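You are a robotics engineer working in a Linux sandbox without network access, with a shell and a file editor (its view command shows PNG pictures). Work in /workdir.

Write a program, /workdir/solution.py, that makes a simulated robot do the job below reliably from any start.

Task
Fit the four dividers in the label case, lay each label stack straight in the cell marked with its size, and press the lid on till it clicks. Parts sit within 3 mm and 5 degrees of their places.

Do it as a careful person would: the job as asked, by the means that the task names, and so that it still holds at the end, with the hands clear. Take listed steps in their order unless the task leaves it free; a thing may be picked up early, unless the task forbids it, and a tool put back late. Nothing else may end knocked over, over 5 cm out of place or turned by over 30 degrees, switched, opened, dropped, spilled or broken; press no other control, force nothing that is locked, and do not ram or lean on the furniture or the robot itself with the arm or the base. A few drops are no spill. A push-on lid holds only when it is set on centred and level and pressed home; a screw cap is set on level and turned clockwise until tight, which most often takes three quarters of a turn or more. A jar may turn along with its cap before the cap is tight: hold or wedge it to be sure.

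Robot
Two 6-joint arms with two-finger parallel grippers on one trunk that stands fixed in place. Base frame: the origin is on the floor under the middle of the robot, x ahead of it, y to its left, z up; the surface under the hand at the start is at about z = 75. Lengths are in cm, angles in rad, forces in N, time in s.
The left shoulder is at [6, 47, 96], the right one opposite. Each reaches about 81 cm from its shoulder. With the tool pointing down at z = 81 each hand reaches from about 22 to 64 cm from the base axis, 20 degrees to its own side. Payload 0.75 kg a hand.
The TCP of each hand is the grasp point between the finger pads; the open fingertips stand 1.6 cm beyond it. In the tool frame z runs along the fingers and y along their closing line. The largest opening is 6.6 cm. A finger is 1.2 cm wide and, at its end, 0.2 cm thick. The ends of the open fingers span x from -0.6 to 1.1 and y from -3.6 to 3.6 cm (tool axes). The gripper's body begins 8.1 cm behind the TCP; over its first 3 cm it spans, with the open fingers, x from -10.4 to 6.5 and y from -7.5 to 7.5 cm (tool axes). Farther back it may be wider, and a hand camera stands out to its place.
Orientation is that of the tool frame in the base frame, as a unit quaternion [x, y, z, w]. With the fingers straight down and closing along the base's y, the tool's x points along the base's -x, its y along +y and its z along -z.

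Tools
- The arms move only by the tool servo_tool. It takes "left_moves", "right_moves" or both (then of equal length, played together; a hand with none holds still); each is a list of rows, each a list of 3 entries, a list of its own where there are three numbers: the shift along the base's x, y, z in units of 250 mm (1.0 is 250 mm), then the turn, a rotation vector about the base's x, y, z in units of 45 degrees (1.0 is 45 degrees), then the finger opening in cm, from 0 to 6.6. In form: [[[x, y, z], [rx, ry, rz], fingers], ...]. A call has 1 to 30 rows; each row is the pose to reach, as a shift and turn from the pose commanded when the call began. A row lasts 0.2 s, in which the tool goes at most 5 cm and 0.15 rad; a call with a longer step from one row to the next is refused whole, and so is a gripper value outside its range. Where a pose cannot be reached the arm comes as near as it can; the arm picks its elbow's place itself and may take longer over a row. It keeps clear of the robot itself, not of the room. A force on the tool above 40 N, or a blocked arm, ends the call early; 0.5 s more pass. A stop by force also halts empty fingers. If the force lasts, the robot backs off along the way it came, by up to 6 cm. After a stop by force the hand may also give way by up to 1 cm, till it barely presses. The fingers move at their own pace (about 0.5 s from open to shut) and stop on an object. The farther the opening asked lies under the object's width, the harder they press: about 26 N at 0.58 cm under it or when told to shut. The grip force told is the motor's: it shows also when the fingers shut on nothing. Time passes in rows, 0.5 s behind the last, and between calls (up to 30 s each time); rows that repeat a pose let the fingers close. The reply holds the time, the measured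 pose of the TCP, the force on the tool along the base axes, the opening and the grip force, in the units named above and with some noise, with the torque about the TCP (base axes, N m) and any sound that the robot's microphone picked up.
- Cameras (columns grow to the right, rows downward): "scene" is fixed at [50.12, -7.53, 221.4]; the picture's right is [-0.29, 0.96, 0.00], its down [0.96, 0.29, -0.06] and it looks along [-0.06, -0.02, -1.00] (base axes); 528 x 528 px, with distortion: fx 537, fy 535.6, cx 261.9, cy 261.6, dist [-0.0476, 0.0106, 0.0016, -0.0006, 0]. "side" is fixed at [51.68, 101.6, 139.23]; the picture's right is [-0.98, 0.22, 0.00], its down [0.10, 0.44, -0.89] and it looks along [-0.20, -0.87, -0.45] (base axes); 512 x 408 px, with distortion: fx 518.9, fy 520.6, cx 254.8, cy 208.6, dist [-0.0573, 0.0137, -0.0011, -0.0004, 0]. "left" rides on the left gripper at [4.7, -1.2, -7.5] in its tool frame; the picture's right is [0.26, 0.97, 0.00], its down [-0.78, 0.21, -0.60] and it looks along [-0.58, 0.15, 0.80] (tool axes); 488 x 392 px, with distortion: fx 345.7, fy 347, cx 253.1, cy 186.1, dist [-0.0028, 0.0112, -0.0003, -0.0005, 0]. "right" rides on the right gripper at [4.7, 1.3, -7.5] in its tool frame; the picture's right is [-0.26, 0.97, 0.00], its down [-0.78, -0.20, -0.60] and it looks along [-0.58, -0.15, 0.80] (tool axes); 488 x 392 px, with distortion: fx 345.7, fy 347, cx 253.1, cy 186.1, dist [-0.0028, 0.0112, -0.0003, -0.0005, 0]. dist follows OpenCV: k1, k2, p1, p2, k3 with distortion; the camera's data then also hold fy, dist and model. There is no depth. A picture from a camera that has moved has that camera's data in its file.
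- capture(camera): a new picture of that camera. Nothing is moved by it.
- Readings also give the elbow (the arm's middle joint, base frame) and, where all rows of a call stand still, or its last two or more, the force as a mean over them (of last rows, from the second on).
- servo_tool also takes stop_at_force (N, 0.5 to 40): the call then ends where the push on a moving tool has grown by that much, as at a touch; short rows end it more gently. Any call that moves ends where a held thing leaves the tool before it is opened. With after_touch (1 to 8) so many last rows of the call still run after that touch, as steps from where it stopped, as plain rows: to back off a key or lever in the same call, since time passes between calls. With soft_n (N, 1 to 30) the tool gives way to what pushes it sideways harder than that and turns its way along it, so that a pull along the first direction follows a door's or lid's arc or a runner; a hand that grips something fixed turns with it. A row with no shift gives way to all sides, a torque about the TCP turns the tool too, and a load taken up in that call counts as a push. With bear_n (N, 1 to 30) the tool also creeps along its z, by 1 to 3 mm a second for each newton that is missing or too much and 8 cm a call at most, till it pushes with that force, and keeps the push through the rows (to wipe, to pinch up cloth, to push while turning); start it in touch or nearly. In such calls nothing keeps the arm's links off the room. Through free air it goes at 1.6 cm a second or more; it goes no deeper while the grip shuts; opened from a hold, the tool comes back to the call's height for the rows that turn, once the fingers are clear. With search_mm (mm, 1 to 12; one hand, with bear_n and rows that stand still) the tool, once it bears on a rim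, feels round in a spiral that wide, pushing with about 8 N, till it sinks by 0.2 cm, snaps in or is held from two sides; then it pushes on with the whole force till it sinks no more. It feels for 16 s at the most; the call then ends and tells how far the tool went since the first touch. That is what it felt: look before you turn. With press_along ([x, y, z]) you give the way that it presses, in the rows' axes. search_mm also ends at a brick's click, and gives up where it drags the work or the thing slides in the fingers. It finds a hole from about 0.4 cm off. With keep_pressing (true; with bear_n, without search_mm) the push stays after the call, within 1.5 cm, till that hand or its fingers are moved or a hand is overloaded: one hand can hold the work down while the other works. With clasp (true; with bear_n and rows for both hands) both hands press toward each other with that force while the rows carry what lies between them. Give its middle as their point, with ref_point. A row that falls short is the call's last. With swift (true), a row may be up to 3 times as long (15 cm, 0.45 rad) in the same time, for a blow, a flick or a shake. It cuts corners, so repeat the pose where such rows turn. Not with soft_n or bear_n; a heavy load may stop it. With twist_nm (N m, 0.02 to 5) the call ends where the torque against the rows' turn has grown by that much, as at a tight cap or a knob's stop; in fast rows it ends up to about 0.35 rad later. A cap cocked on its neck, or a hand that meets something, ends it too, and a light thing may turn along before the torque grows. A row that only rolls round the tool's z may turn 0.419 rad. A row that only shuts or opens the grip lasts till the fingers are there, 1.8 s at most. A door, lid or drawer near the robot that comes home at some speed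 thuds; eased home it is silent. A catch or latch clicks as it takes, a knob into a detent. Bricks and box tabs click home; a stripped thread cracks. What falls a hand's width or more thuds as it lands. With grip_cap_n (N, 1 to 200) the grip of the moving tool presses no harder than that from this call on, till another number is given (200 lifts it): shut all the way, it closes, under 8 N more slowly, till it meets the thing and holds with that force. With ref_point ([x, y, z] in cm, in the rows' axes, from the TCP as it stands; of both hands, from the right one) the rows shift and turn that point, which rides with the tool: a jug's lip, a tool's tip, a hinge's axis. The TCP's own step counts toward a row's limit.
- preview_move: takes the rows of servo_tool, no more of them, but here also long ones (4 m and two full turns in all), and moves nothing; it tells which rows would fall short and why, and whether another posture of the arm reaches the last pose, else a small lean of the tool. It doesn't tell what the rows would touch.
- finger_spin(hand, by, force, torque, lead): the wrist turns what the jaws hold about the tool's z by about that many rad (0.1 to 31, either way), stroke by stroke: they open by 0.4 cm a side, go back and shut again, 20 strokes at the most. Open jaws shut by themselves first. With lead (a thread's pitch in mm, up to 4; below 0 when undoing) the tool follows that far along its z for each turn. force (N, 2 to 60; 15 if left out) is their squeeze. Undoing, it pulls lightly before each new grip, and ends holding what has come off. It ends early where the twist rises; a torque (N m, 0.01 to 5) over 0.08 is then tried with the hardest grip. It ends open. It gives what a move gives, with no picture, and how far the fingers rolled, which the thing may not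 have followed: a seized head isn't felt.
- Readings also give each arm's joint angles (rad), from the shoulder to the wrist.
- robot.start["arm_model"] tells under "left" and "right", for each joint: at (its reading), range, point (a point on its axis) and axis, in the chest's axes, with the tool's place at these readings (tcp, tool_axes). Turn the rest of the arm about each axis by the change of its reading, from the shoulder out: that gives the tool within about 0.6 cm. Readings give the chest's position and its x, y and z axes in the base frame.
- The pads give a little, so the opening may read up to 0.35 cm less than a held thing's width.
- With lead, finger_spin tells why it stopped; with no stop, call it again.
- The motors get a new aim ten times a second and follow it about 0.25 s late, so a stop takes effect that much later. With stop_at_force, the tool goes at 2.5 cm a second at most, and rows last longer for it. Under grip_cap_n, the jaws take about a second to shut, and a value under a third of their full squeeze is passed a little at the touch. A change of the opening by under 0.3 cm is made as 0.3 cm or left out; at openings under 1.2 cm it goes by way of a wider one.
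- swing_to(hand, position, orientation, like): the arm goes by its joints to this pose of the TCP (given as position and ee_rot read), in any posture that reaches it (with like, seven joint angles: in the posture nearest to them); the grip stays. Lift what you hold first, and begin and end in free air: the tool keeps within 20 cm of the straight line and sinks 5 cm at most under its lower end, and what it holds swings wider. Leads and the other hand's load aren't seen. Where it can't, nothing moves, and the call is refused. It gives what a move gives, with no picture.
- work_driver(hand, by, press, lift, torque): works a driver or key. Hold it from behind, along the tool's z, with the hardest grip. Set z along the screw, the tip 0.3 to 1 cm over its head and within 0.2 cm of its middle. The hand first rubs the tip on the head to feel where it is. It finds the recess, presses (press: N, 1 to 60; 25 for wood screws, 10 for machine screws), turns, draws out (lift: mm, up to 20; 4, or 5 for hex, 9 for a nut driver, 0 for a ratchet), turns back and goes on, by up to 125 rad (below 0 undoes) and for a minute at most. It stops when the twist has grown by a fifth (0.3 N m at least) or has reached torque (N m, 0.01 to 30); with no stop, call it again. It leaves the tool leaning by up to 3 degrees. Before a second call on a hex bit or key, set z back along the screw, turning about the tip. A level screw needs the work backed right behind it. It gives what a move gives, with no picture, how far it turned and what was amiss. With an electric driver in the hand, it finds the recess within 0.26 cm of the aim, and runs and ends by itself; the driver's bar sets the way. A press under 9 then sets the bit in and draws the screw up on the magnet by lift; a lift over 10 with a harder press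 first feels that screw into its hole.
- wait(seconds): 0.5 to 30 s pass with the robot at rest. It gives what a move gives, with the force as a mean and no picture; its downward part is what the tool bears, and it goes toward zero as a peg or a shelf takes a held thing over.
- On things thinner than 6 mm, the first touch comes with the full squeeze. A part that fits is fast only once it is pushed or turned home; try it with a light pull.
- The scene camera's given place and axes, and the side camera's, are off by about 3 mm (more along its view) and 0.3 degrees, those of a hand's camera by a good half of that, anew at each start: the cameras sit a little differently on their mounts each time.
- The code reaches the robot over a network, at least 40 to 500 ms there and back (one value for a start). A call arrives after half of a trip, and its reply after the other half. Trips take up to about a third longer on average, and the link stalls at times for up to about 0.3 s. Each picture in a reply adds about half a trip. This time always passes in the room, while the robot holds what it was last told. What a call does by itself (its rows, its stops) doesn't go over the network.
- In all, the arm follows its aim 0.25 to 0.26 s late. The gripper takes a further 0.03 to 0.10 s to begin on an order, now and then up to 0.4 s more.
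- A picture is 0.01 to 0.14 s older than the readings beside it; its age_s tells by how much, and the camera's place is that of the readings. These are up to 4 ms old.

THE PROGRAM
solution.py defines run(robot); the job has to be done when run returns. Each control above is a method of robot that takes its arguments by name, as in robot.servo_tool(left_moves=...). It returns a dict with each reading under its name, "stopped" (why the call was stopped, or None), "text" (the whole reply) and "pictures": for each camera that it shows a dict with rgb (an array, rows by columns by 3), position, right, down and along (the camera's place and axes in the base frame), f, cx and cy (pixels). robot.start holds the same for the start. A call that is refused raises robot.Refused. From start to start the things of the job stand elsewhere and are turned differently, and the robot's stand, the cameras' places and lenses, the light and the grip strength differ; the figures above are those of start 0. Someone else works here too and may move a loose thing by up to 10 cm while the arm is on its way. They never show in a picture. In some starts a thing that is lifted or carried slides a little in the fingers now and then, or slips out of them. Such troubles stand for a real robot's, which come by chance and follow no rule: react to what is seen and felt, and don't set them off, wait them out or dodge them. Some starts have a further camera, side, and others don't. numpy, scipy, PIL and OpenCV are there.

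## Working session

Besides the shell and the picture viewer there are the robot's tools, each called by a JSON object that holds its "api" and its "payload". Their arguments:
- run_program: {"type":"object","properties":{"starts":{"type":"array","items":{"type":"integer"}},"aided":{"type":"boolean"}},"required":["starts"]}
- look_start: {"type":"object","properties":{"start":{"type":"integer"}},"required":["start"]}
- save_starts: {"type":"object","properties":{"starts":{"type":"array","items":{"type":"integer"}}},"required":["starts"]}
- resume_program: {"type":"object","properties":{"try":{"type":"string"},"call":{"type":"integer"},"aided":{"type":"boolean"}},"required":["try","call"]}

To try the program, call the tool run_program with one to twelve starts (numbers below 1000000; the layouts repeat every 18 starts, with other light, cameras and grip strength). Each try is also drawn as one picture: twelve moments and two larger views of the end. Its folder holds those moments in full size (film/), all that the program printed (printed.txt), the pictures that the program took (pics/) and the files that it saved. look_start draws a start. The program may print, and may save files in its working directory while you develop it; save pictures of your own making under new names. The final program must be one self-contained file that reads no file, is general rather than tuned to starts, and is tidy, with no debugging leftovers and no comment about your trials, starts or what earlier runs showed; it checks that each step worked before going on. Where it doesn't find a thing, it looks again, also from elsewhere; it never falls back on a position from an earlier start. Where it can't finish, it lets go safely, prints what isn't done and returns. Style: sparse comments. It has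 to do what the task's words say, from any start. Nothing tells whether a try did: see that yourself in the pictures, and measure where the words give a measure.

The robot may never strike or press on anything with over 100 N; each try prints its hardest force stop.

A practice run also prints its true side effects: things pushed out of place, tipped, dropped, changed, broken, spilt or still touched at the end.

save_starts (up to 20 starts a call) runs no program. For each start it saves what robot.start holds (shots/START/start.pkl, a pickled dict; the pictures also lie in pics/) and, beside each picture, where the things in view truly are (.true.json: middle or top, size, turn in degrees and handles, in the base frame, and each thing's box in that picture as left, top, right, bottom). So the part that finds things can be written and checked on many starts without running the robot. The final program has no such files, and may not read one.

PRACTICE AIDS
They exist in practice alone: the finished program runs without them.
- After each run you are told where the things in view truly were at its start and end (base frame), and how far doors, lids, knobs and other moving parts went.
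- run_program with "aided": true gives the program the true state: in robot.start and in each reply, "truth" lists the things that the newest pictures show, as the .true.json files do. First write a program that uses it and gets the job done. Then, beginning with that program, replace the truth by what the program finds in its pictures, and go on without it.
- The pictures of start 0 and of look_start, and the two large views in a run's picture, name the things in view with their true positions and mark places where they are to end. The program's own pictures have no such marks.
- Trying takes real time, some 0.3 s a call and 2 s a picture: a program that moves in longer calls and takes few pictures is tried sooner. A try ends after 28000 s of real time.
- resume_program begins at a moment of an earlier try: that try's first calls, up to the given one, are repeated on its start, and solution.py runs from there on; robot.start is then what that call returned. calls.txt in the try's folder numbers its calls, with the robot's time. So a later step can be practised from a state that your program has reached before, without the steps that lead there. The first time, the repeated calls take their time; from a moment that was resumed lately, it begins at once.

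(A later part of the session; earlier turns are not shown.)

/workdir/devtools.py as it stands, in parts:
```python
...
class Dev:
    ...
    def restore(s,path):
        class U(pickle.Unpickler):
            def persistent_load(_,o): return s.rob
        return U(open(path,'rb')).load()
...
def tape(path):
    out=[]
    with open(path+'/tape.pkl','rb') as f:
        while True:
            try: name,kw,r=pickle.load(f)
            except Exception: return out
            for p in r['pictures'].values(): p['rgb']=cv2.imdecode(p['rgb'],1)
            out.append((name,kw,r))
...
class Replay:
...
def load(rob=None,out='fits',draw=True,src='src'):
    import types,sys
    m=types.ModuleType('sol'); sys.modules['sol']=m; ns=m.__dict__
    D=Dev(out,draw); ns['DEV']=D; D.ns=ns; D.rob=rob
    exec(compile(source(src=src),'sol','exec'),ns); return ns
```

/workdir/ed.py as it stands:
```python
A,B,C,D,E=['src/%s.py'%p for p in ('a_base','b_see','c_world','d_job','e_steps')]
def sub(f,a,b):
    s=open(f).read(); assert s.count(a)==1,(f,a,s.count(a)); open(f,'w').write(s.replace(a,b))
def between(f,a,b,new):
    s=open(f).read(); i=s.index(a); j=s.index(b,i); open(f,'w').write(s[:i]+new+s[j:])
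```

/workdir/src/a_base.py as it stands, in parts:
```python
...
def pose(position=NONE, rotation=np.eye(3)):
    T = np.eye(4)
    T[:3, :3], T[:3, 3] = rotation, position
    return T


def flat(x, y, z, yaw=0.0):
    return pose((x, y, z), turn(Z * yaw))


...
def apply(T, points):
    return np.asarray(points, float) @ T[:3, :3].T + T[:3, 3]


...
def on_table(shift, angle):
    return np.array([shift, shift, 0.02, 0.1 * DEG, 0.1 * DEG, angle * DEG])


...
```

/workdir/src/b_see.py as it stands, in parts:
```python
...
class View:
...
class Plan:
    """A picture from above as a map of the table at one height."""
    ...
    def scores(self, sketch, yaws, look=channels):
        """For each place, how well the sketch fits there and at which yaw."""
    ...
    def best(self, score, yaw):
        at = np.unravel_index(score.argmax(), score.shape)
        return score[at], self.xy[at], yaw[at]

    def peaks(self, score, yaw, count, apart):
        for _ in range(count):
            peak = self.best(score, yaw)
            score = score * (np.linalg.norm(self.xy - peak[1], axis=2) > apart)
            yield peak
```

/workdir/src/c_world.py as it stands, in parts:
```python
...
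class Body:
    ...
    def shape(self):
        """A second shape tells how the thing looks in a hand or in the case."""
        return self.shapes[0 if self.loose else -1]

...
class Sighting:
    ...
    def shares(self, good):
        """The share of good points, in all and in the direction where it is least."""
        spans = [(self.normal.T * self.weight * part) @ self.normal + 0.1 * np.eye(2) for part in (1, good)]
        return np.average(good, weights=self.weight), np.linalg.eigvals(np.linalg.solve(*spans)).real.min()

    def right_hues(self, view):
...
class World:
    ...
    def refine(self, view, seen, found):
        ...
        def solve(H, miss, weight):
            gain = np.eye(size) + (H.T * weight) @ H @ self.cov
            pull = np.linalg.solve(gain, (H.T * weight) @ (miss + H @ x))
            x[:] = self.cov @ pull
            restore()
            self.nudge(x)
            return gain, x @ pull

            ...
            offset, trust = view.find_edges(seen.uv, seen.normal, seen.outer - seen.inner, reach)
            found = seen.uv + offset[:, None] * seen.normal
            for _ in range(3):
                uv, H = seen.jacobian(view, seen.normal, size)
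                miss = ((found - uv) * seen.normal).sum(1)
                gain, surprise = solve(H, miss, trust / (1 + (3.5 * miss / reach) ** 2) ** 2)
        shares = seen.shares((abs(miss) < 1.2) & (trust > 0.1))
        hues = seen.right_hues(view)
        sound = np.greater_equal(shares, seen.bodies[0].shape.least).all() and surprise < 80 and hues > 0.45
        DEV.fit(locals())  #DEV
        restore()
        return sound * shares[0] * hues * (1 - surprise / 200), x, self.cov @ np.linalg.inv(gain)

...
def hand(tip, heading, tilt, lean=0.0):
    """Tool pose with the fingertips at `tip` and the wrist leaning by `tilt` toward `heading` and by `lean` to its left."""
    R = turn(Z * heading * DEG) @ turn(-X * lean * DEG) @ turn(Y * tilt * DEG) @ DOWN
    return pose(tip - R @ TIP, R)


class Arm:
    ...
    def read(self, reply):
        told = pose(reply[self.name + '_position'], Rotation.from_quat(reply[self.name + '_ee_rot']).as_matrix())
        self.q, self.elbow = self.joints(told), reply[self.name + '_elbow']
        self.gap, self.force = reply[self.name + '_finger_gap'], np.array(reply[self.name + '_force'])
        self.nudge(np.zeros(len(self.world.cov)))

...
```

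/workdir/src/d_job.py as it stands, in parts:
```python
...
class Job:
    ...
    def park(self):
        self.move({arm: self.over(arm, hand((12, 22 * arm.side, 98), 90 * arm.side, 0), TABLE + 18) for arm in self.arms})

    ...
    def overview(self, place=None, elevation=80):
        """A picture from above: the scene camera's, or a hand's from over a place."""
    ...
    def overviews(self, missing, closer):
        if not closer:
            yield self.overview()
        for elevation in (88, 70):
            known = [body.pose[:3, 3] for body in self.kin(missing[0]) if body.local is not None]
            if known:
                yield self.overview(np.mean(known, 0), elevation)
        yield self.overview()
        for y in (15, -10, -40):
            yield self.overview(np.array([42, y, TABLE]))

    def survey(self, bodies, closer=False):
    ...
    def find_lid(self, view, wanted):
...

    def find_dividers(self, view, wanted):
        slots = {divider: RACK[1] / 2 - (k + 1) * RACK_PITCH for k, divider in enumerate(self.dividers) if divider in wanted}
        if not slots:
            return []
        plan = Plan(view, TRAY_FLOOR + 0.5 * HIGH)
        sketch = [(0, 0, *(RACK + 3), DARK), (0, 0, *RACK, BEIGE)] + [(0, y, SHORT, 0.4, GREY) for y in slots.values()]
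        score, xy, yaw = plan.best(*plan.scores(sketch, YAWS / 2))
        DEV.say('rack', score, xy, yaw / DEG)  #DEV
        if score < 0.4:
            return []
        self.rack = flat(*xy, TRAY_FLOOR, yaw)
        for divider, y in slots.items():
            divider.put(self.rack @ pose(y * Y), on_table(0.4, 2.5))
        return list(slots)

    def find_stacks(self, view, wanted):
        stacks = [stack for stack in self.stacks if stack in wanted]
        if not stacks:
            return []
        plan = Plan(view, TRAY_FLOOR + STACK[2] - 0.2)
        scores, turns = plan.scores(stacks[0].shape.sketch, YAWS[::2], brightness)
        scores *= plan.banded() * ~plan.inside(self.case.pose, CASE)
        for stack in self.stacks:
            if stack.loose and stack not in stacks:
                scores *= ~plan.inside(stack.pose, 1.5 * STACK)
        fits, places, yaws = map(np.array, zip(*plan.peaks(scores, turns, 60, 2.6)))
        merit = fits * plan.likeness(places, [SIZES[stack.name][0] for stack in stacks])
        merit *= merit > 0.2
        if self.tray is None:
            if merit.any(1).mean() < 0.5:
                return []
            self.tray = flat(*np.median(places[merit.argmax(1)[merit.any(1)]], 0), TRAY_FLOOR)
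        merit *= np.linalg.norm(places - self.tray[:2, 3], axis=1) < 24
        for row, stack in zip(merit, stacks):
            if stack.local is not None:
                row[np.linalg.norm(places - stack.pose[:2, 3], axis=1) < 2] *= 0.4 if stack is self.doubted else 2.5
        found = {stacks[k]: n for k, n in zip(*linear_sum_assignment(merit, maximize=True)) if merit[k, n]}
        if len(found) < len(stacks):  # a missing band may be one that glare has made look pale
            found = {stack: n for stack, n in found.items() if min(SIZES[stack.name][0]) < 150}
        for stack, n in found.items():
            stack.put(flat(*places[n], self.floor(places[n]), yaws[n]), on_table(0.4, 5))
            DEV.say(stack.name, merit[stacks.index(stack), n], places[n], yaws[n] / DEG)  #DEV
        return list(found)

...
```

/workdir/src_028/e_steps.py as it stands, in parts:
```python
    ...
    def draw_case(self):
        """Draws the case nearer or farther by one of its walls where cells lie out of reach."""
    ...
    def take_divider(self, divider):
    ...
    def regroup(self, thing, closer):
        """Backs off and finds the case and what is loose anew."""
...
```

View /workdir/m1.png

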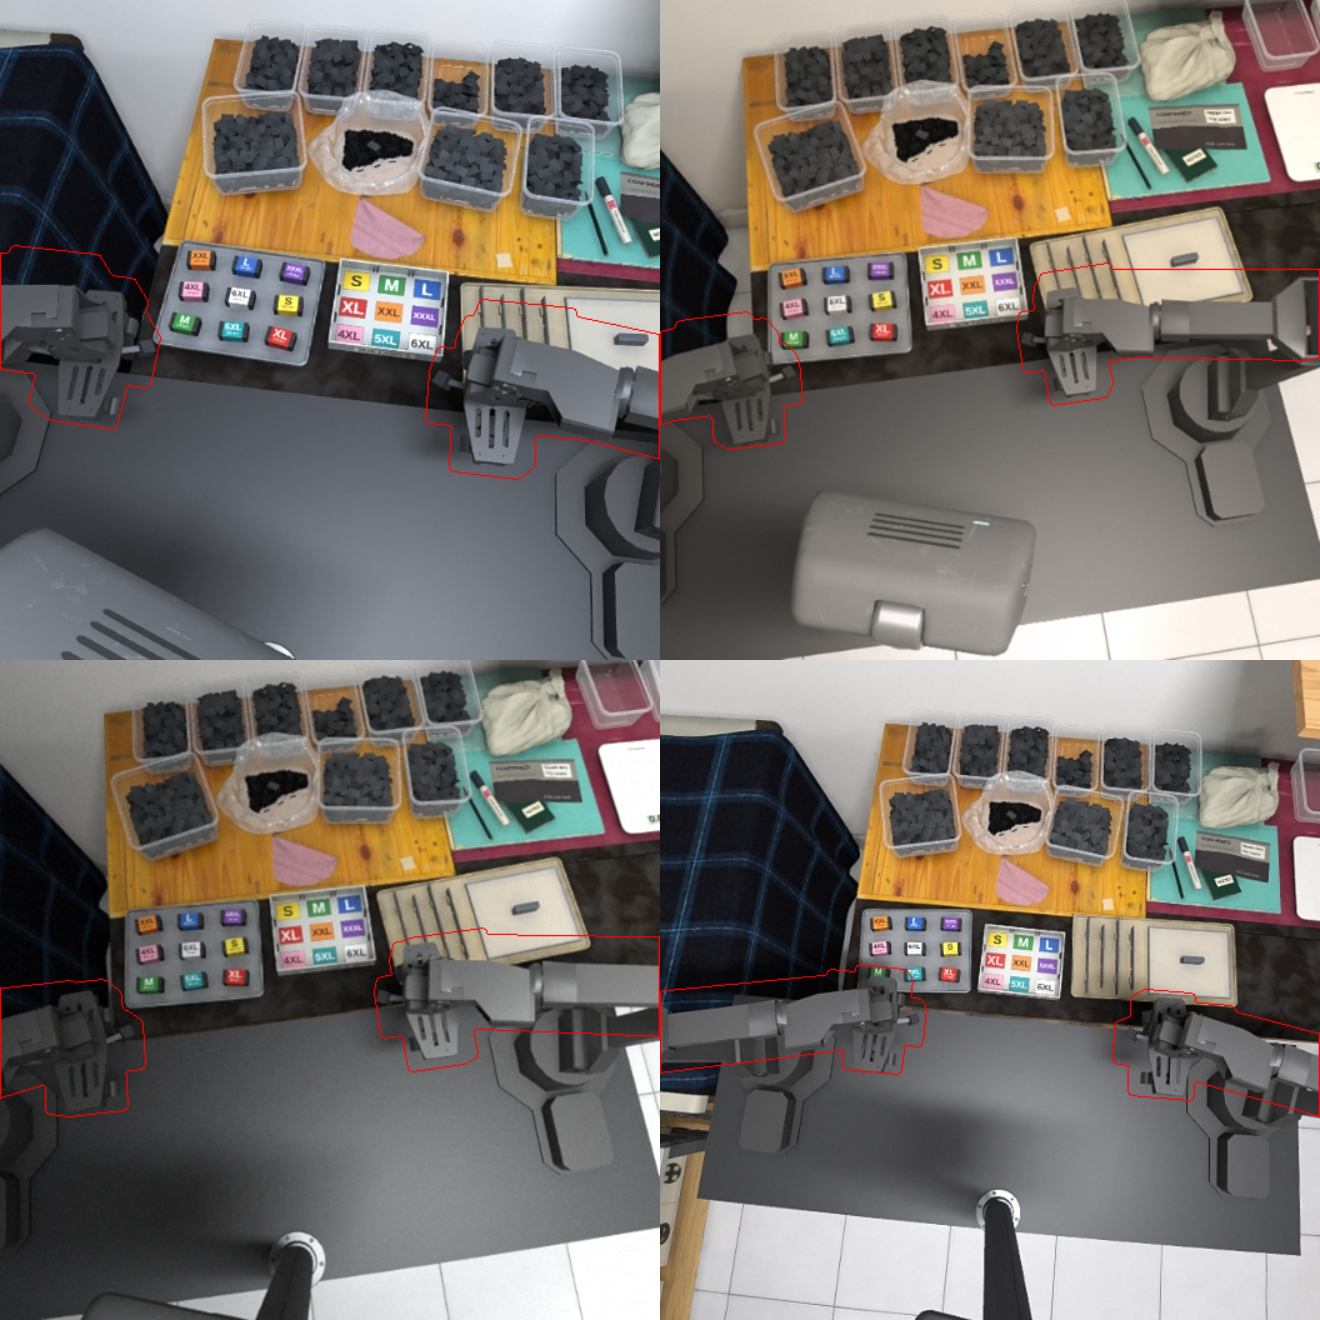

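```bash
cd /workdir && export OMP_NUM_THREADS=1 && cp src_028/* src/ && cat > t47.py <<'E'
import devtools,pickle,numpy as np,types,cv2,sys,glob
ns=devtools.load(None,'/tmp/fits',draw=False); globals().update({k:v for k,v in ns.items() if not k.startswith('__')})
st=pickle.load(open('shots/0/start.pkl','rb')); ims=[]
for d in sorted(glob.glob('runs/023_*')):
    R=pickle.load(open(d+'/ov.pkl','rb')); tr=R[0]['truth']
    D=[t for t in tr if 'divider' in t['name']]; lid=[t for t in tr if 'lid' in t['name']]
    for r in R:
        pic=list(r['pic'].values())[0]
        if r['cam'] is None or r['cam'][1,3]>-25 or r['cam'][2,3]>150: continue
        job=Job(types.SimpleNamespace(start=st)); said=[]; DEV.say=lambda *a:said.append(a)
        v=View(pic,types.SimpleNamespace(pose=r['cam']))
        if r['mask'] is not None: v.mask=r['mask']
        job.find_dividers(v,job.dividers); job.rack=pose(); job.find_lid(v,[job.lid])
        S={a[0]:a for a in said}; n=np.linalg.norm
        Rk=flat(*S['rack'][2],75,S['rack'][3]*DEG); er=apply(Rk,(0,19-3.5*2.5,0))[:2]-np.mean([d['centre'][:2] for d in D],0); el=S['lid'][2]-lid[0]['centre'][:2]
        print(d[-4:],r['tag'],r['cam'][:3,3],f"rack {S['rack'][1]:.2f} {n(er):4.1f} {S['rack'][3]-D[0]['yaw']:4.1f} lid {S['lid'][1]:.2f} {n(el):4.1f}",flush=True); ims.append(pic['rgb'][:,:,::-1])
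ims=ims[:9]
cv2.imwrite('m1.png',np.vstack([np.hstack(ims[k:k+3]) for k in range(0,len(ims)-2,3)]))
E
python t47.py
```

```text
1181 case lid [ 49.91 -58.52 111.51] rack 0.64  3.4 -2.5 lid 0.87  2.2
1181 long divider [ 49.7  -41.36 111.06] rack 0.69  2.2  0.5 lid 0.26 26.9
2000 case lid [ 35.29 -57.26 111.95] rack 0.60  2.2 -1.0 lid 0.87  1.6
2000 long divider [ 34.06 -40.09 111.38] rack 0.66  2.1  0.5 lid 0.39  4.5
2002 case lid [ 50.58 -57.03 111.56] rack 0.63  1.7 -0.5 lid 0.86  1.2
2002 long divider [ 50.73 -39.79 111.  ] rack 0.65  0.9  2.5 lid 0.33 14.2
2010 case lid [ 39.84 -57.33 111.81] rack 0.64 18.6 -1.0 lid 0.85  3.0
2010 long divider [ 39.8  -40.15 111.22] rack 0.68  2.8  2.0 lid 0.32 14.6
2014 case lid [ 52.98 -56.45 111.46] rack 0.72  1.9 -1.5 lid 0.88  1.2
2014 long divider [ 52.84 -39.29 111.06] rack 0.69  1.2  0.0 lid 0.45 11.3
2037 case lid [ 43.83 -62.38 111.52] rack 0.75  4.0 -4.5 lid 0.86  2.7
2037 long divider [ 43.75 -45.21 111.15] rack 0.69  2.5 -3.0 lid 0.36 10.0
2038 case lid [ 50.52 -57.01 111.51] rack 0.61  2.3 -0.5 lid 0.87  1.4
2038 long divider [ 50.68 -39.8  110.98] rack 0.64  1.1  2.5 lid 0.32 14.0
2039 case lid [ 51.03 -50.73 111.65] rack 0.60  3.9 -0.5 lid 0.87  2.5
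2039 long divider [ 51.23 -33.45 111.07] rack 0.60  3.3  1.0 lid 0.30 11.0
```

```bash
cd /workdir && export OMP_NUM_THREADS=1 && cat > t48.py <<'E'
import devtools,pickle,numpy as np,types,cv2,sys,glob
ns=devtools.load(None,'/tmp/fits',draw=False); globals().update({k:v for k,v in ns.items() if not k.startswith('__')})
items=[]
for d in sorted(glob.glob('runs/023_*')):
    R=pickle.load(open(d+'/ov.pkl','rb')); tr=R[0]['truth']
    for r in R:
        if r['cam'] is None or r['cam'][1,3]>-25 or r['cam'][2,3]>150: continue
        v=View(list(r['pic'].values())[0],types.SimpleNamespace(pose=r['cam']))
        if r['mask'] is not None: v.mask=r['mask']
        items.append(('H'+d[-4:]+r['tag'][:4],v,tr))
for r in pickle.load(open('t45.pkl','rb')):
    p=r['pic']
    if p['position'][0]>15 and not (r['parked'] or r['name'][-1] in '08'): continue
    items.append((r['name'][-10:],View(p,types.SimpleNamespace(pose=pose(p['position'],np.c_[p['right'],p['down'],p['along']]))),r['truth']))
ys=[5.25,1.75,-1.75,-5.25]; L=[LONG,SHORT]*2
for name,v,tr in items:
    D=[t for t in tr if 'divider' in t['name']]; case=[t for t in tr if t['name']=='label case']
    if len(D)<4 or min(np.linalg.norm(np.subtract(d['centre'],case[0]['centre'])) for d in D)<10: continue
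    plan=Plan(v,TRAY_FLOOR+1); true=np.mean([d['centre'][:2] for d in D],0); out=[]
    half=plan.scores([(0,0,23,20.5,DARK),(0,-1,20,19.5,BEIGE)]+[(0,y,l,0.4,DARK) for y,l in zip(ys,L)],YAWS/2)
    lines=plan.scores([(0,0,17,14,BEIGE)]+[(0,y,l,0.4,DARK) for y,l in zip(ys,L)],YAWS/2,brightness)
    both=(np.sqrt(np.maximum(half[0],0)*np.maximum(lines[0],0)),lines[1])
    for sc,yw in (half,lines,both):
        (s,xy,a),(s2,_,_)=plan.peaks(sc,yw,2,2.0); out.append(f"{s:.2f}/{s2:.2f} e{np.linalg.norm(xy-true):4.1f} {a/DEG-D[0]['yaw']:4.1f}")
    print(f'{name:10}',' | '.join(out),flush=True)
E
time python t48.py
```

```text
H1181case  0.69/0.64 e17.5 -1.0 | 0.63/0.53 e 3.1  0.5 | 0.53/0.45 e 3.1  0.5
H1181long  0.82/0.65 e 2.4  0.5 | 0.81/0.64 e 2.3  0.5 | 0.81/0.59 e 2.3  0.5
H2000case  0.67/0.64 e13.1 -1.0 | 0.64/0.53 e 2.2  0.5 | 0.63/0.51 e 2.2  0.5
H2000long  0.82/0.56 e 2.1 -1.0 | 0.83/0.68 e 1.7 -1.0 | 0.81/0.60 e 1.9 -1.0
H2002case  0.68/0.63 e16.2  1.0 | 0.71/0.60 e 1.3  1.0 | 0.56/0.45 e 1.3  1.0
H2002long  0.76/0.63 e 1.2  1.0 | 0.85/0.67 e 1.2  2.5 | 0.80/0.61 e 1.2  2.5
H2010case  0.67/0.62 e18.8  2.0 | 0.53/0.49 e 4.1  3.5 | 0.43/0.43 e 4.1  3.5
H2010long  0.77/0.60 e 2.8  3.5 | 0.84/0.68 e 2.6  3.5 | 0.80/0.60 e 2.6  3.5
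H2014case  0.75/0.74 e 9.8 -1.5 | 0.66/0.53 e 2.1  0.0 | 0.70/0.57 e 2.1  0.0
H2014long  0.87/0.66 e 1.3  0.0 | 0.70/0.51 e 1.3 -1.5 | 0.78/0.57 e 1.3 -1.5
H2037case  0.70/0.68 e 3.7 -1.5 | 0.72/0.55 e 3.9  0.0 | 0.70/0.51 e 3.6  0.0
H2037long  0.80/0.68 e 2.5 -1.5 | 0.71/0.56 e 2.2 -3.0 | 0.75/0.55 e 2.2 -3.0
H2038case  0.65/0.62 e16.5  1.0 | 0.67/0.59 e 1.8  1.0 | 0.55/0.44 e 1.9  1.0
H2038long  0.74/0.60 e 1.3  2.5 | 0.72/0.59 e 1.0  1.0 | 0.71/0.54 e 1.0  1.0
H2039case  0.67/0.62 e17.8  1.0 | 0.62/0.54 e 3.6 -0.5 | 0.46/0.44 e 3.8 -0.5
H2039long  0.65/0.58 e 3.1  1.0 | 0.76/0.68 e 3.0  1.0 | 0.71/0.54 e 3.0  1.0
shots/0    0.84/0.74 e 0.6 -0.5 | 0.48/0.38 e 0.4 -0.5 | 0.64/0.51 e 0.6 -0.5
shots/8    0.75/0.69 e 0.3  1.5 | 0.51/0.37 e 0.6  0.0 | 0.61/0.45 e 0.4  0.0
shots/10   0.70/0.70 e 0.2  1.0 | 0.65/0.62 e 1.0 -0.5 | 0.67/0.53 e 0.5 -0.5
shots/13   0.72/0.66 e53.0 -0.5 | 0.40/0.36 e54.0 -2.0 | 0.47/0.40 e47.8 -2.0
shots/15   0.69/0.55 e49.7  2.5 | 0.47/0.40 e 0.8 -0.5 | 0.49/0.40 e 0.6 -0.5
shots/2000 0.73/0.61 e 0.7  0.5 | 0.62/0.50 e 0.8  0.5 | 0.67/0.49 e 0.7  0.5
shots/2008 0.74/0.71 e 0.7 -0.5 | 0.83/0.67 e 0.7 -0.5 | 0.78/0.61 e 0.7 -0.5
shots/2010 0.71/0.70 e18.8 -1.0 | 0.44/0.41 e47.5 -1.0 | 0.50/0.48 e47.6 -1.0
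shots/2013 0.73/0.69 e 0.9 -0.5 | 0.50/0.43 e 1.5 -0.5 | 0.59/0.42 e 1.0 -0.5
shots/2018 0.75/0.62 e 0.3  0.5 | 0.70/0.54 e 0.2  0.5 | 0.72/0.50 e 0.2  0.5
shots/2020 0.71/0.69 e 0.2  1.0 | 0.88/0.79 e 0.4 -0.5 | 0.78/0.60 e 0.1 -0.5
shots/2028 0.76/0.69 e 0.8  0.5 | 0.61/0.45 e 0.6 -1.0 | 0.67/0.49 e 0.8 -1.0
shots/2030 0.90/0.70 e 0.2 -0.5 | 0.64/0.50 e 0.4 -0.5 | 0.75/0.59 e 0.2 -0.5
shots/2031 0.70/0.64 e50.7  2.5 | 0.62/0.53 e 1.1 -0.5 | 0.62/0.44 e 1.1 -0.5
shots/2038 0.73/0.70 e27.7  2.5 | 0.89/0.79 e 0.2  1.0 | 0.79/0.59 e 0.7  1.0
tart1181_3 0.81/0.76 e 0.6  0.5 | 0.86/0.68 e 0.4 -1.0 | 0.83/0.63 e 0.6 -1.0
tart2000_2 0.68/0.64 e18.1  0.5 | 0.57/0.52 e 3.9  0.5 | 0.48/0.48 e 2.6  0.5
tart2002_3 0.78/0.77 e31.2  1.0 | 0.89/0.77 e 0.3  1.0 | 0.73/0.60 e 0.3  1.0
tart2010_2 0.81/0.69 e 0.9 -1.0 | 0.89/0.66 e 0.6 -1.0 | 0.84/0.62 e 0.9 -1.0
tart2014_2 0.94/0.74 e 0.5  0.0 | 0.91/0.72 e 0.5  0.0 | 0.93/0.72 e 0.5  0.0
tart2037_2 0.88/0.70 e 1.3  0.0 | 0.80/0.59 e 0.9  0.0 | 0.84/0.61 e 1.1  0.0
tart2038_2 0.73/0.70 e27.7  2.5 | 0.89/0.79 e 0.2  1.0 | 0.79/0.59 e 0.7  1.0
tart2039_2 0.72/0.71 e25.8  1.0 | 0.88/0.78 e 0.5  1.0 | 0.72/0.62 e 0.4  1.0
tart1104_2 0.74/0.67 e 1.2  1.5 | 0.76/0.55 e 0.4 -1.5 | 0.73/0.54 e 0.6 -1.5
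tart1181_3 0.81/0.76 e 0.6  0.5 | 0.86/0.68 e 0.4 -1.0 | 0.83/0.63 e 0.6 -1.0
tart1221_2 0.66/0.65 e18.9  1.0 | 0.81/0.71 e 0.2 -0.5 | 0.72/0.53 e 0.3 -0.5
tart2002_3 0.78/0.77 e31.2  1.0 | 0.89/0.77 e 0.3  1.0 | 0.73/0.60 e 0.3  1.0
tart2014_2 0.94/0.74 e 0.5  0.0 | 0.91/0.72 e 0.5  0.0 | 0.93/0.72 e 0.5  0.0
tart2038_2 0.73/0.70 e27.7  2.5 | 0.89/0.79 e 0.2  1.0 | 0.79/0.59 e 0.7  1.0
tart1046_2 0.60/0.60 e 1.9 -4.0 | 0.43/0.42 e 3.0  0.5 | 0.49/0.41 e 1.6 -1.0
tart1221_2 0.66/0.65 e18.9  1.0 | 0.81/0.72 e 0.2 -0.5 | 0.72/0.53 e 0.3 -0.5
tart2014_2 0.94/0.74 e 0.5  0.0 | 0.91/0.72 e 0.5  0.0 | 0.93/0.72 e 0.5  0.0
start301_2 0.94/0.75 e 0.6 -0.5 | 0.88/0.69 e 1.0 -0.5 | 0.91/0.69 e 0.9 -0.5
tart3000_2 0.78/0.67 e 0.4  0.5 | 0.79/0.56 e 0.5 -1.0 | 0.78/0.55 e 0.5 -1.0
tart3001_2 0.86/0.71 e 1.4 -0.5 | 0.82/0.67 e 0.6 -0.5 | 0.82/0.60 e 1.2 -0.5
tart3002_2 0.92/0.74 e 0.6 -0.5 | 0.88/0.63 e 0.4 -0.5 | 0.89/0.64 e 0.4 -0.5
tart3003_2 0.64/0.64 e14.7 -2.0 | 0.82/0.74 e 0.4 -0.5 | 0.69/0.52 e 0.4 -0.5
tart3004_2 0.92/0.69 e 0.4  0.0 | 0.81/0.62 e 0.1  0.0 | 0.85/0.66 e 0.2  0.0
tart3005_2 0.74/0.70 e 0.5  1.0 | 0.91/0.73 e 0.5 -0.5 | 0.82/0.64 e 0.5 -0.5
tart3006_2 0.93/0.70 e 0.5 -0.5 | 0.75/0.56 e 0.8 -0.5 | 0.83/0.62 e 0.5 -0.5
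tart3007_2 0.74/0.73 e 0.7  1.0 | 0.92/0.78 e 0.4 -0.5 | 0.83/0.61 e 0.7 -0.5
tart3008_2 0.50/0.48 e 0.7  0.5 | 0.34/0.33 e 7.8 -1.0 | 0.38/0.36 e 0.2  0.5
art3008_13 0.49/0.47 e18.6  0.5 | 0.32/0.31 e 9.3  0.5 | 0.33/0.31 e 0.2  0.5
art3008_32 0.49/0.47 e18.6  0.5 | 0.31/0.29 e 9.3  0.5 | 0.32/0.30 e 0.2  0.5
real	0m40.522s
user	0m39.884s
sys	0m0.696s
```

```bash
cd /workdir && export OMP_NUM_THREADS=1 && cat > t49.py <<'E'
import devtools,pickle,numpy as np,types,cv2,sys,glob
ns=devtools.load(None,'/tmp/fits',draw=False); globals().update({k:v for k,v in ns.items() if not k.startswith('__')})
ys=[5.25,1.75,-1.75,-5.25]; L=[LONG,SHORT]*2
for d in sorted(glob.glob('runs/0[012]*')):
    try: t=devtools.tape(d)
    except Exception: continue
    done=set()
    for n,(name,kw,r) in enumerate(t):
        if 'right_position' in r: last=r
        if not(name=='capture' and kw['camera']=='scene' and r.get('truth') and last['right_position'][0]<22): continue
        tr=r['truth']; tr=tr['things'] if isinstance(tr,dict) else tr; p=r['pictures']['scene']
        D=[x for x in tr if 'divider' in x['name']]; case=[x for x in tr if x['name']=='label case']
        if len(D)<4 or not case: continue
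        K=tuple(k for k in range(4) if np.linalg.norm(np.subtract(D[k]['centre'],case[0]['centre']))>10 and D[k]['centre'][2]<77)
        if not 0<len(K)<4 or K in done: continue
        done.add(K)
        v=View(p,types.SimpleNamespace(pose=pose(p['position'],np.c_[p['right'],p['down'],p['along']])))
        plan=Plan(v,TRAY_FLOOR+1); k=K[-1]; true=apply(flat(*D[k]['centre'],D[k]['yaw']*DEG),(0,-ys[k],0))[:2]; out=[]
        ln=[(0,ys[k],L[k],0.4,DARK) for k in K]
        half=plan.scores([(0,0,23,20.5,DARK),(0,-1,20,19.5,BEIGE)]+ln,YAWS/2)
        lines=plan.scores([(0,0,17,14,BEIGE)]+ln,YAWS/2,brightness)
        both=(np.sqrt(np.maximum(half[0],0)*np.maximum(lines[0],0)),lines[1])
        for sc,yw in (half,lines,both):
            (s,xy,a),(s2,_,_)=plan.peaks(sc,yw,2,2.0); out.append(f"{s:.2f}/{s2:.2f} e{np.linalg.norm(xy-true):4.1f} {a/DEG-D[k]['yaw']:4.1f}")
        print(d[5:],n,K,' | '.join(out),flush=True)
E
time python t49.py
```

```text
011_start131 118 (1, 3) 0.72/0.68 e 0.5  1.0 | 0.84/0.69 e 0.4 -0.5 | 0.77/0.54 e 0.6 -0.5
011_start176 181 (3,) 0.92/0.76 e 1.0 -0.5 | 0.85/0.53 e 1.2 -0.5 | 0.88/0.44 e 1.0 -0.5
011_start176 387 (1, 3) 0.92/0.74 e 0.8 -0.5 | 0.83/0.44 e 1.0  1.0 | 0.87/0.54 e 0.8  1.0
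011_start196 105 (1, 2, 3) 0.96/0.75 e 0.5  0.0 | 0.90/0.60 e 0.4  0.0 | 0.93/0.62 e 0.5  0.0
011_start196 366 (1, 3) 0.89/0.75 e 0.3 -1.5 | 0.91/0.51 e 0.4  0.0 | 0.90/0.57 e 0.5  0.0
011_start199 98 (1, 2, 3) 0.76/0.71 e 0.4  1.0 | 0.79/0.52 e 0.6 -0.5 | 0.76/0.51 e 0.2 -0.5
011_start199 282 (3,) 0.79/0.71 e 0.6  1.0 | 0.79/0.51 e 0.7 -0.5 | 0.78/0.44 e 0.3  1.0
011_start199 440 (1, 3) 0.77/0.72 e 0.5  1.0 | 0.81/0.44 e 0.4 -0.5 | 0.78/0.46 e 0.2 -0.5
011_start301 90 (1, 2, 3) 0.94/0.76 e 0.7 -0.5 | 0.85/0.59 e 0.7 -0.5 | 0.90/0.62 e 0.7 -0.5
011_start301 402 (1, 3) 0.78/0.77 e 0.9 -1.0 | 0.75/0.37 e 1.1 -1.0 | 0.76/0.39 e 0.9 -1.0
016_start3 46 (1, 2, 3) 0.85/0.73 e 1.1  0.0 | 0.78/0.45 e 0.6  0.0 | 0.81/0.50 e 1.1  0.0
016_start3 218 (1, 3) 0.86/0.74 e 1.1  0.0 | 0.85/0.42 e 0.8  0.0 | 0.85/0.49 e 1.1  0.0
016_start3 344 (3,) 0.87/0.73 e 1.1  0.0 | 0.76/0.53 e 0.6  0.0 | 0.81/0.49 e 1.1  0.0
017_start112 143 (3,) 0.72/0.72 e16.1  1.0 | 0.86/0.74 e 0.9  1.0 | 0.76/0.51 e 0.9  1.0
017_start131 56 (1, 2, 3) 0.68/0.67 e 0.5  1.0 | 0.79/0.68 e 0.4 -0.5 | 0.71/0.47 e 0.2  1.0
017_start176 57 (1, 2, 3) 0.92/0.72 e 1.0 -0.5 | 0.87/0.43 e 1.2 -0.5 | 0.89/0.52 e 1.0 -0.5
017_start176 357 (3,) 0.91/0.76 e30.4 -132.0 | 0.54/0.53 e29.5 -130.5 | 0.60/0.45 e29.5 -130.5
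017_start196 92 (1, 3) 0.94/0.74 e 0.5  0.0 | 0.90/0.47 e 0.3  0.0 | 0.92/0.57 e 0.3  0.0
017_start199 319 (3,) 0.77/0.71 e 2.2  1.0 | 0.52/0.51 e 1.2  1.0 | 0.59/0.44 e 1.2  1.0
018_start131 155 (3,) 0.68/0.68 e18.4  1.0 | 0.82/0.65 e 0.4 -0.5 | 0.73/0.47 e 0.4 -0.5
019_start196 105 (1, 3) 0.93/0.74 e 0.5  0.0 | 0.92/0.47 e 0.4  0.0 | 0.92/0.57 e 0.5  0.0
020_start1161 128 (3,) 0.79/0.73 e 0.5  0.5 | 0.77/0.52 e 0.8 -1.0 | 0.78/0.49 e 0.6  0.5
024_start1104 95 (1, 3) 0.77/0.67 e 1.1  1.5 | 0.75/0.45 e 0.4 -1.5 | 0.75/0.49 e 0.8 -1.5
024_start2002 111 (1, 3) 0.80/0.78 e31.1  1.0 | 0.87/0.75 e 0.3  1.0 | 0.77/0.60 e 0.3  1.0
027_start1046 125 (3,) 0.62/0.59 e58.3 -4.0 | 0.55/0.54 e80.0 -4.0 | 0.38/0.35 e79.7 -4.0
028_start3008 108 (0, 1, 2) 0.51/0.47 e18.8  0.5 | 0.33/0.32 e 4.9 -4.0 | 0.34/0.31 e53.7 -5.5
real	0m54.835s
user	0m52.450s
sys	0m1.963s
```

```bash
cd /workdir && export OMP_NUM_THREADS=1 && cat > t50.py <<'E'
import devtools,numpy as np,cv2,sys,glob,re,io,contextlib
for d in sorted(glob.glob('runs/028*')):
    rob=devtools.Replay(d); ns=devtools.load(rob,'/tmp/fits',draw=False,src='src_028'); DEV=ns['DEV']; DEV.quiet=True
    rows=[]
    def fit(L):
        s=L['seen']
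        if 'divider' not in s.bodies[0].name: return
        good=(abs(L['miss'])<1.2)&(L['trust']>.1); n=len(s.bodies)
        rows.append((rob.n,L['sound']*L['shares'][0]*(1-L['surprise']/200),L['shares'],(np.bincount(s.owner,good*s.weight,n)+2)/(np.bincount(s.owner,s.weight,n)+2),np.bincount(s.owner,s.weight,n)))
    DEV.fit=fit
    for c,k in re.findall(r'c(\d+) == \w+ divider (\d)',open(d+'/log.txt').read()):
        job=DEV.restore(f'{d}/job{c}.pkl'); rob.n=int(c)
        if job.right.load: continue
        try:
            with contextlib.redirect_stdout(io.StringIO()):
                if int(k): job.regroup(job.todo[0],closer=int(k)%3==0)
                job.draw_case(); job.take_divider(job.todo[0])
        except (devtools.End,ns['Trouble']) as e: pass
    for n in sorted({r[0] for r in rows}):
        r=max((r for r in rows if r[0]==n),key=lambda r:r[1]); print(d[-4:],n,np.round(r[2],2),r[3],r[4].round(),flush=True)
E
time python t50.py
```

```text
3000 14 [0.59 0.28] [0.59 0.62 0.65 1.  ] [25. 29. 34.  0.]
3000 16 [0.69 0.68] [0.77 0.66 0.69 1.  ] [24. 21.  9.  2.]
3000 58 [0.66 0.63] [0.67 0.67 0.71] [29. 28. 29.]
3000 60 [0.75 0.73] [0.88 0.75 0.65] [24. 25. 20.]
3000 102 [0.74 0.7 ] [0.68 0.82] [27. 33.]
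3000 104 [0.67 0.65] [0.73 0.66] [25. 21.]
3000 145 [0.65 0.6 ] [0.68] [30.]
3000 147 [0.84 0.83] [0.86] [26.]
3001 14 [0.81 0.68] [0.85 0.88 0.74 1.  ] [25. 33. 34.  0.]
3001 16 [0.73 0.6 ] [0.73 0.78 0.75 1.  ] [24. 20.  7.  1.]
3001 54 [0.89 0.88] [0.9  0.87 0.92] [29. 26. 33.]
3001 56 [0.76 0.75] [0.87 0.76 0.71] [24. 24. 20.]
3001 94 [0.91 0.9 ] [0.9  0.93] [28. 33.]
3001 96 [0.78 0.76] [0.79 0.8 ] [24. 21.]
3001 135 [0.88 0.85] [0.88] [32.]
3001 137 [0.74 0.71] [0.76] [24.]
3002 26 [0.59 0.52] [0.63 0.67 0.56 1.  ] [26. 29. 34.  0.]
3002 28 [0.58 0.55] [0.53 0.66 0.73 1.  ] [24. 20.  7.  1.]
3002 72 [0.65 0.59] [0.69 0.61 0.69] [33. 26. 33.]
3002 74 [0.63 0.61] [0.83 0.5  0.65] [24. 24. 20.]
3002 117 [0.68 0.63] [0.66 0.73] [27. 33.]
3002 119 [0.5  0.46] [0.63 0.43] [24. 21.]
3002 159 [0.64 0.59] [0.67] [30.]
3002 161 [0.55 0.51] [0.59] [26.]
3003 14 [0.79 0.53] [0.87 0.86 0.71 1.  ] [22. 28. 34.  0.]
3003 16 [0.75 0.73] [0.72 0.82 0.78 1.  ] [25. 21.  8.  2.]
3003 56 [0.83 0.82] [0.77 0.89 0.88] [29. 24. 29.]
3003 58 [0.78 0.68] [0.89 0.7  0.79] [24. 24. 21.]
3003 96 [0.89 0.88] [0.89 0.9 ] [28. 33.]
3003 98 [0.85 0.84] [0.84 0.89] [24. 21.]
3003 140 [0.85 0.82] [0.86] [31.]
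3003 142 [0.87 0.85] [0.88] [26.]
3004 26 [0.83 0.42] [0.9  0.9  0.75 1.  ] [23. 27. 34.  0.]
3004 28 [0.72 0.6 ] [0.6  0.87 0.9  1.  ] [25. 19.  6.  1.]
3004 73 [0.88 0.82] [0.92 0.88 0.87] [29. 26. 29.]
3004 75 [0.75 0.73] [0.85 0.69 0.79] [24. 25. 20.]
3004 115 [0.89 0.88] [0.91 0.89] [27. 33.]
3004 117 [0.7  0.68] [0.79 0.65] [25. 21.]
3004 158 [0.87 0.85] [0.88] [29.]
3004 160 [0.74 0.72] [0.76] [24.]
3005 14 [0.76 0.66] [0.74 0.82 0.77 1.  ] [30. 27. 34.  0.]
3005 16 [0.71 0.69] [0.76 0.73 0.65 1.  ] [25. 21.  9.  2.]
3005 55 [0.75 0.71] [0.67 0.81 0.81] [27. 31. 29.]
3005 57 [0.74 0.73] [0.91 0.64 0.74] [24. 25. 21.]
3005 96 [0.81 0.78] [0.75 0.89] [29. 33.]
3005 98 [0.68 0.67] [0.74 0.66] [26. 11.]
3005 138 [0.68 0.62] [0.7] [31.]
3005 140 [0.59 0.58] [0.62] [27.]
3006 14 [0.65 0.53] [0.48 0.87 0.68 1.  ] [25. 27. 34.  0.]
3006 16 [0.67 0.65] [0.75 0.66 0.59 1.  ] [24. 19.  8.  2.]
3006 56 [0.73 0.71] [0.67 0.74 0.84] [28. 25. 33.]
3006 58 [0.71 0.69] [0.86 0.67 0.66] [24. 24. 19.]
3006 98 [0.8  0.77] [0.76 0.85] [26. 33.]
3006 100 [0.67 0.65] [0.77 0.62] [24. 21.]
3006 143 [0.69 0.66] [0.71] [28.]
3006 145 [0.84 0.83] [0.85] [26.]
3007 14 [0.78 0.44] [0.83 0.86 0.71 1.  ] [26. 29. 34.  0.]
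3007 16 [0.73 0.72] [0.77 0.75 0.74 1.  ] [24. 20.  8.  1.]
3007 58 [0.82 0.81] [0.76 0.85 0.89] [33. 27. 28.]
3007 60 [0.75 0.73] [0.88 0.75 0.66] [24. 24. 21.]
3007 100 [0.91 0.9 ] [0.88 0.94] [28. 33.]
3007 102 [0.73 0.71] [0.8 0.7] [25. 21.]
3007 142 [0.86 0.82] [0.87] [33.]
3007 144 [0.75 0.73] [0.77] [24.]
3008 29 [0.26 0.24] [0.47 0.34 0.15 0.32] [29. 17. 25.  9.]
3008 34 [0.04 0.04] [1.   1.   1.   0.18] [ 0.  0.  0. 11.]
3008 40 [0.37 0.35] [0.92 0.19 0.1  0.44] [24. 19. 21.  6.]
3008 42 [0.64 0.62] [0.76 0.67 0.39 1.  ] [22. 18.  3.  0.]
real	0m32.097s
user	0m30.817s
sys	0m1.975s
```

```bash
cd /workdir && export OMP_NUM_THREADS=1 && python - <<'E'
from ed import *
sub(C,'''        """The share of good points, in all and in the direction where it is least."""
        spans = [(self.normal.T * self.weight * part) @ self.normal + 0.1 * np.eye(2) for part in (1, good)]
        return np.average(good, weights=self.weight), np.linalg.eigvals(np.linalg.solve(*spans)).real.min()
''','''        """The share of good points: in all, in the worst direction and on the worst body."""
        spans = [(self.normal.T * self.weight * part) @ self.normal + 0.1 * np.eye(2) for part in (1, good)]
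        wanted, found = (np.bincount(self.owner, self.weight * part) + 2 for part in (1, good))
        worst = np.linalg.eigvals(np.linalg.solve(*spans)).real.min()
        return np.average(good, weights=self.weight), worst, min(found / wanted)
''')
sub(C,"np.greater_equal(shares, seen.bodies[0].shape.least).all()","np.greater_equal(shares, (*seen.bodies[0].shape.least, 0.28)).all()")
sub(D,"hand((12, 22 * arm.side, 98)","hand((3, 22 * arm.side, 98)")
between(D,"    def find_dividers(","    def find_stacks(",'''    def find_dividers(self, view, wanted):
        """The dividers stand in a row at the rack's left end."""
        slots = {divider: (1.5 - k) * RACK_PITCH for k, divider in enumerate(self.dividers) if divider in wanted}
        if not slots:
            return []
        plan, end = Plan(view, TRAY_FLOOR + 0.5 * HIGH), 2.5 * RACK_PITCH
        lines = [(0, y, divider.length, 0.4, DARK) for divider, y in slots.items()]
        rack = [(0, 0, RACK[0] + 3, 2 * end + 3, DARK), (0, -1, RACK[0], 2 * end + 2, BEIGE)]
        scores, turns = plan.scores([(0, 0, 17, 14, BEIGE)] + lines, YAWS / 2, brightness)
        scores = np.sqrt(scores.clip(0) * plan.scores(rack + lines, YAWS / 2)[0].clip(0))
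        score, xy, yaw = plan.best(scores, turns)
        DEV.say('rack', score, xy, yaw / DEG)  #DEV
        if score < 0.55:
            return []
        row = flat(*xy, TRAY_FLOOR, yaw)
        self.rack = row @ pose((end - RACK[1] / 2) * Y)
        for divider, y in slots.items():
            divider.put(row @ pose(y * Y), on_table(0.4, 2.5))
        return list(slots)

''')
sub(D,"""        for y in (15, -10, -40):
            yield self.overview(np.array([42, y, TABLE]))
""","""        middle = np.array([42, -10, TABLE]) if self.case.local is None else self.case.pose[:3, 3]
        for y in (-20, -38, 25, 0):
            yield self.overview(middle + y * Y)
""")
E
grep -n "RACK" src/*.py; cat summ.py; cat runs/028_start3000/printed.txt | tail -5; tail -3 runs/028_start3000/calls.txt
```

```text
src/a_base.py:24:RACK_PITCH = 3.5
src/a_base.py:25:RACK, TRAY = np.array([20.0, 38.0]), np.array([20.0, 26.0])
src/d_job.py:185:        for T, size in ((self.rack, RACK), (self.tray, TRAY)):
src/d_job.py:224:        slots = {divider: (1.5 - k) * RACK_PITCH for k, divider in enumerate(self.dividers) if divider in wanted}
src/d_job.py:227:        plan, end = Plan(view, TRAY_FLOOR + 0.5 * HIGH), 2.5 * RACK_PITCH
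src/d_job.py:229:        rack = [(0, 0, RACK[0] + 3, 2 * end + 3, DARK), (0, -1, RACK[0], 2 * end + 2, BEIGE)]
src/d_job.py:237:        self.rack = row @ pose((end - RACK[1] / 2) * Y)
import sys,re,glob
for d in sorted(glob.glob(f'runs/{sys.argv[1]}_*'),key=lambda d:int(d.split('start')[1])):
    L=open(d+'/log.txt').read().splitlines()
    t=[l for l in L if l.startswith('  t') and l[3].isdigit()]
    print('##',d,t[-1].split()[:2] if t else '', 'fits',sum(l.startswith('  fit') for l in L),'FAIL',sum(l.endswith('FAIL') for l in L))
    head=''; pl=[]
    for l in L:
        if re.match(r'c\d+ ==',l): head=l
        elif l.startswith('placed'):
            m=re.search(r'true \[(.*?)\] (\S+) (\S+)',l)
            if m:
                x=[float(v) for v in m.group(1).split()]; pl.append(f"{head.split()[2][:5]}:{(x[0]**2+x[1]**2)**.5:.2f}/{m.group(2)}"+(f"/z{x[2]:.1f}t{m.group(3)}" if abs(x[2])>.11 or int(m.group(3))>1 else ''))
        elif l.startswith('  missed'): print('   ',head,'missed')
        elif l.startswith('snapped False') or l.startswith('draw'): print('   ',head,l[:100])
        elif re.match(r'[\w ]+: |gave up|Traceback|  File|\w+Error|not found',l): print('   ',head,'|',l[:200])
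    print('   ',' '.join(pl))
454 585.8 s servo_tool
455 587.4 s servo_tool
456 587.5 s capture
```

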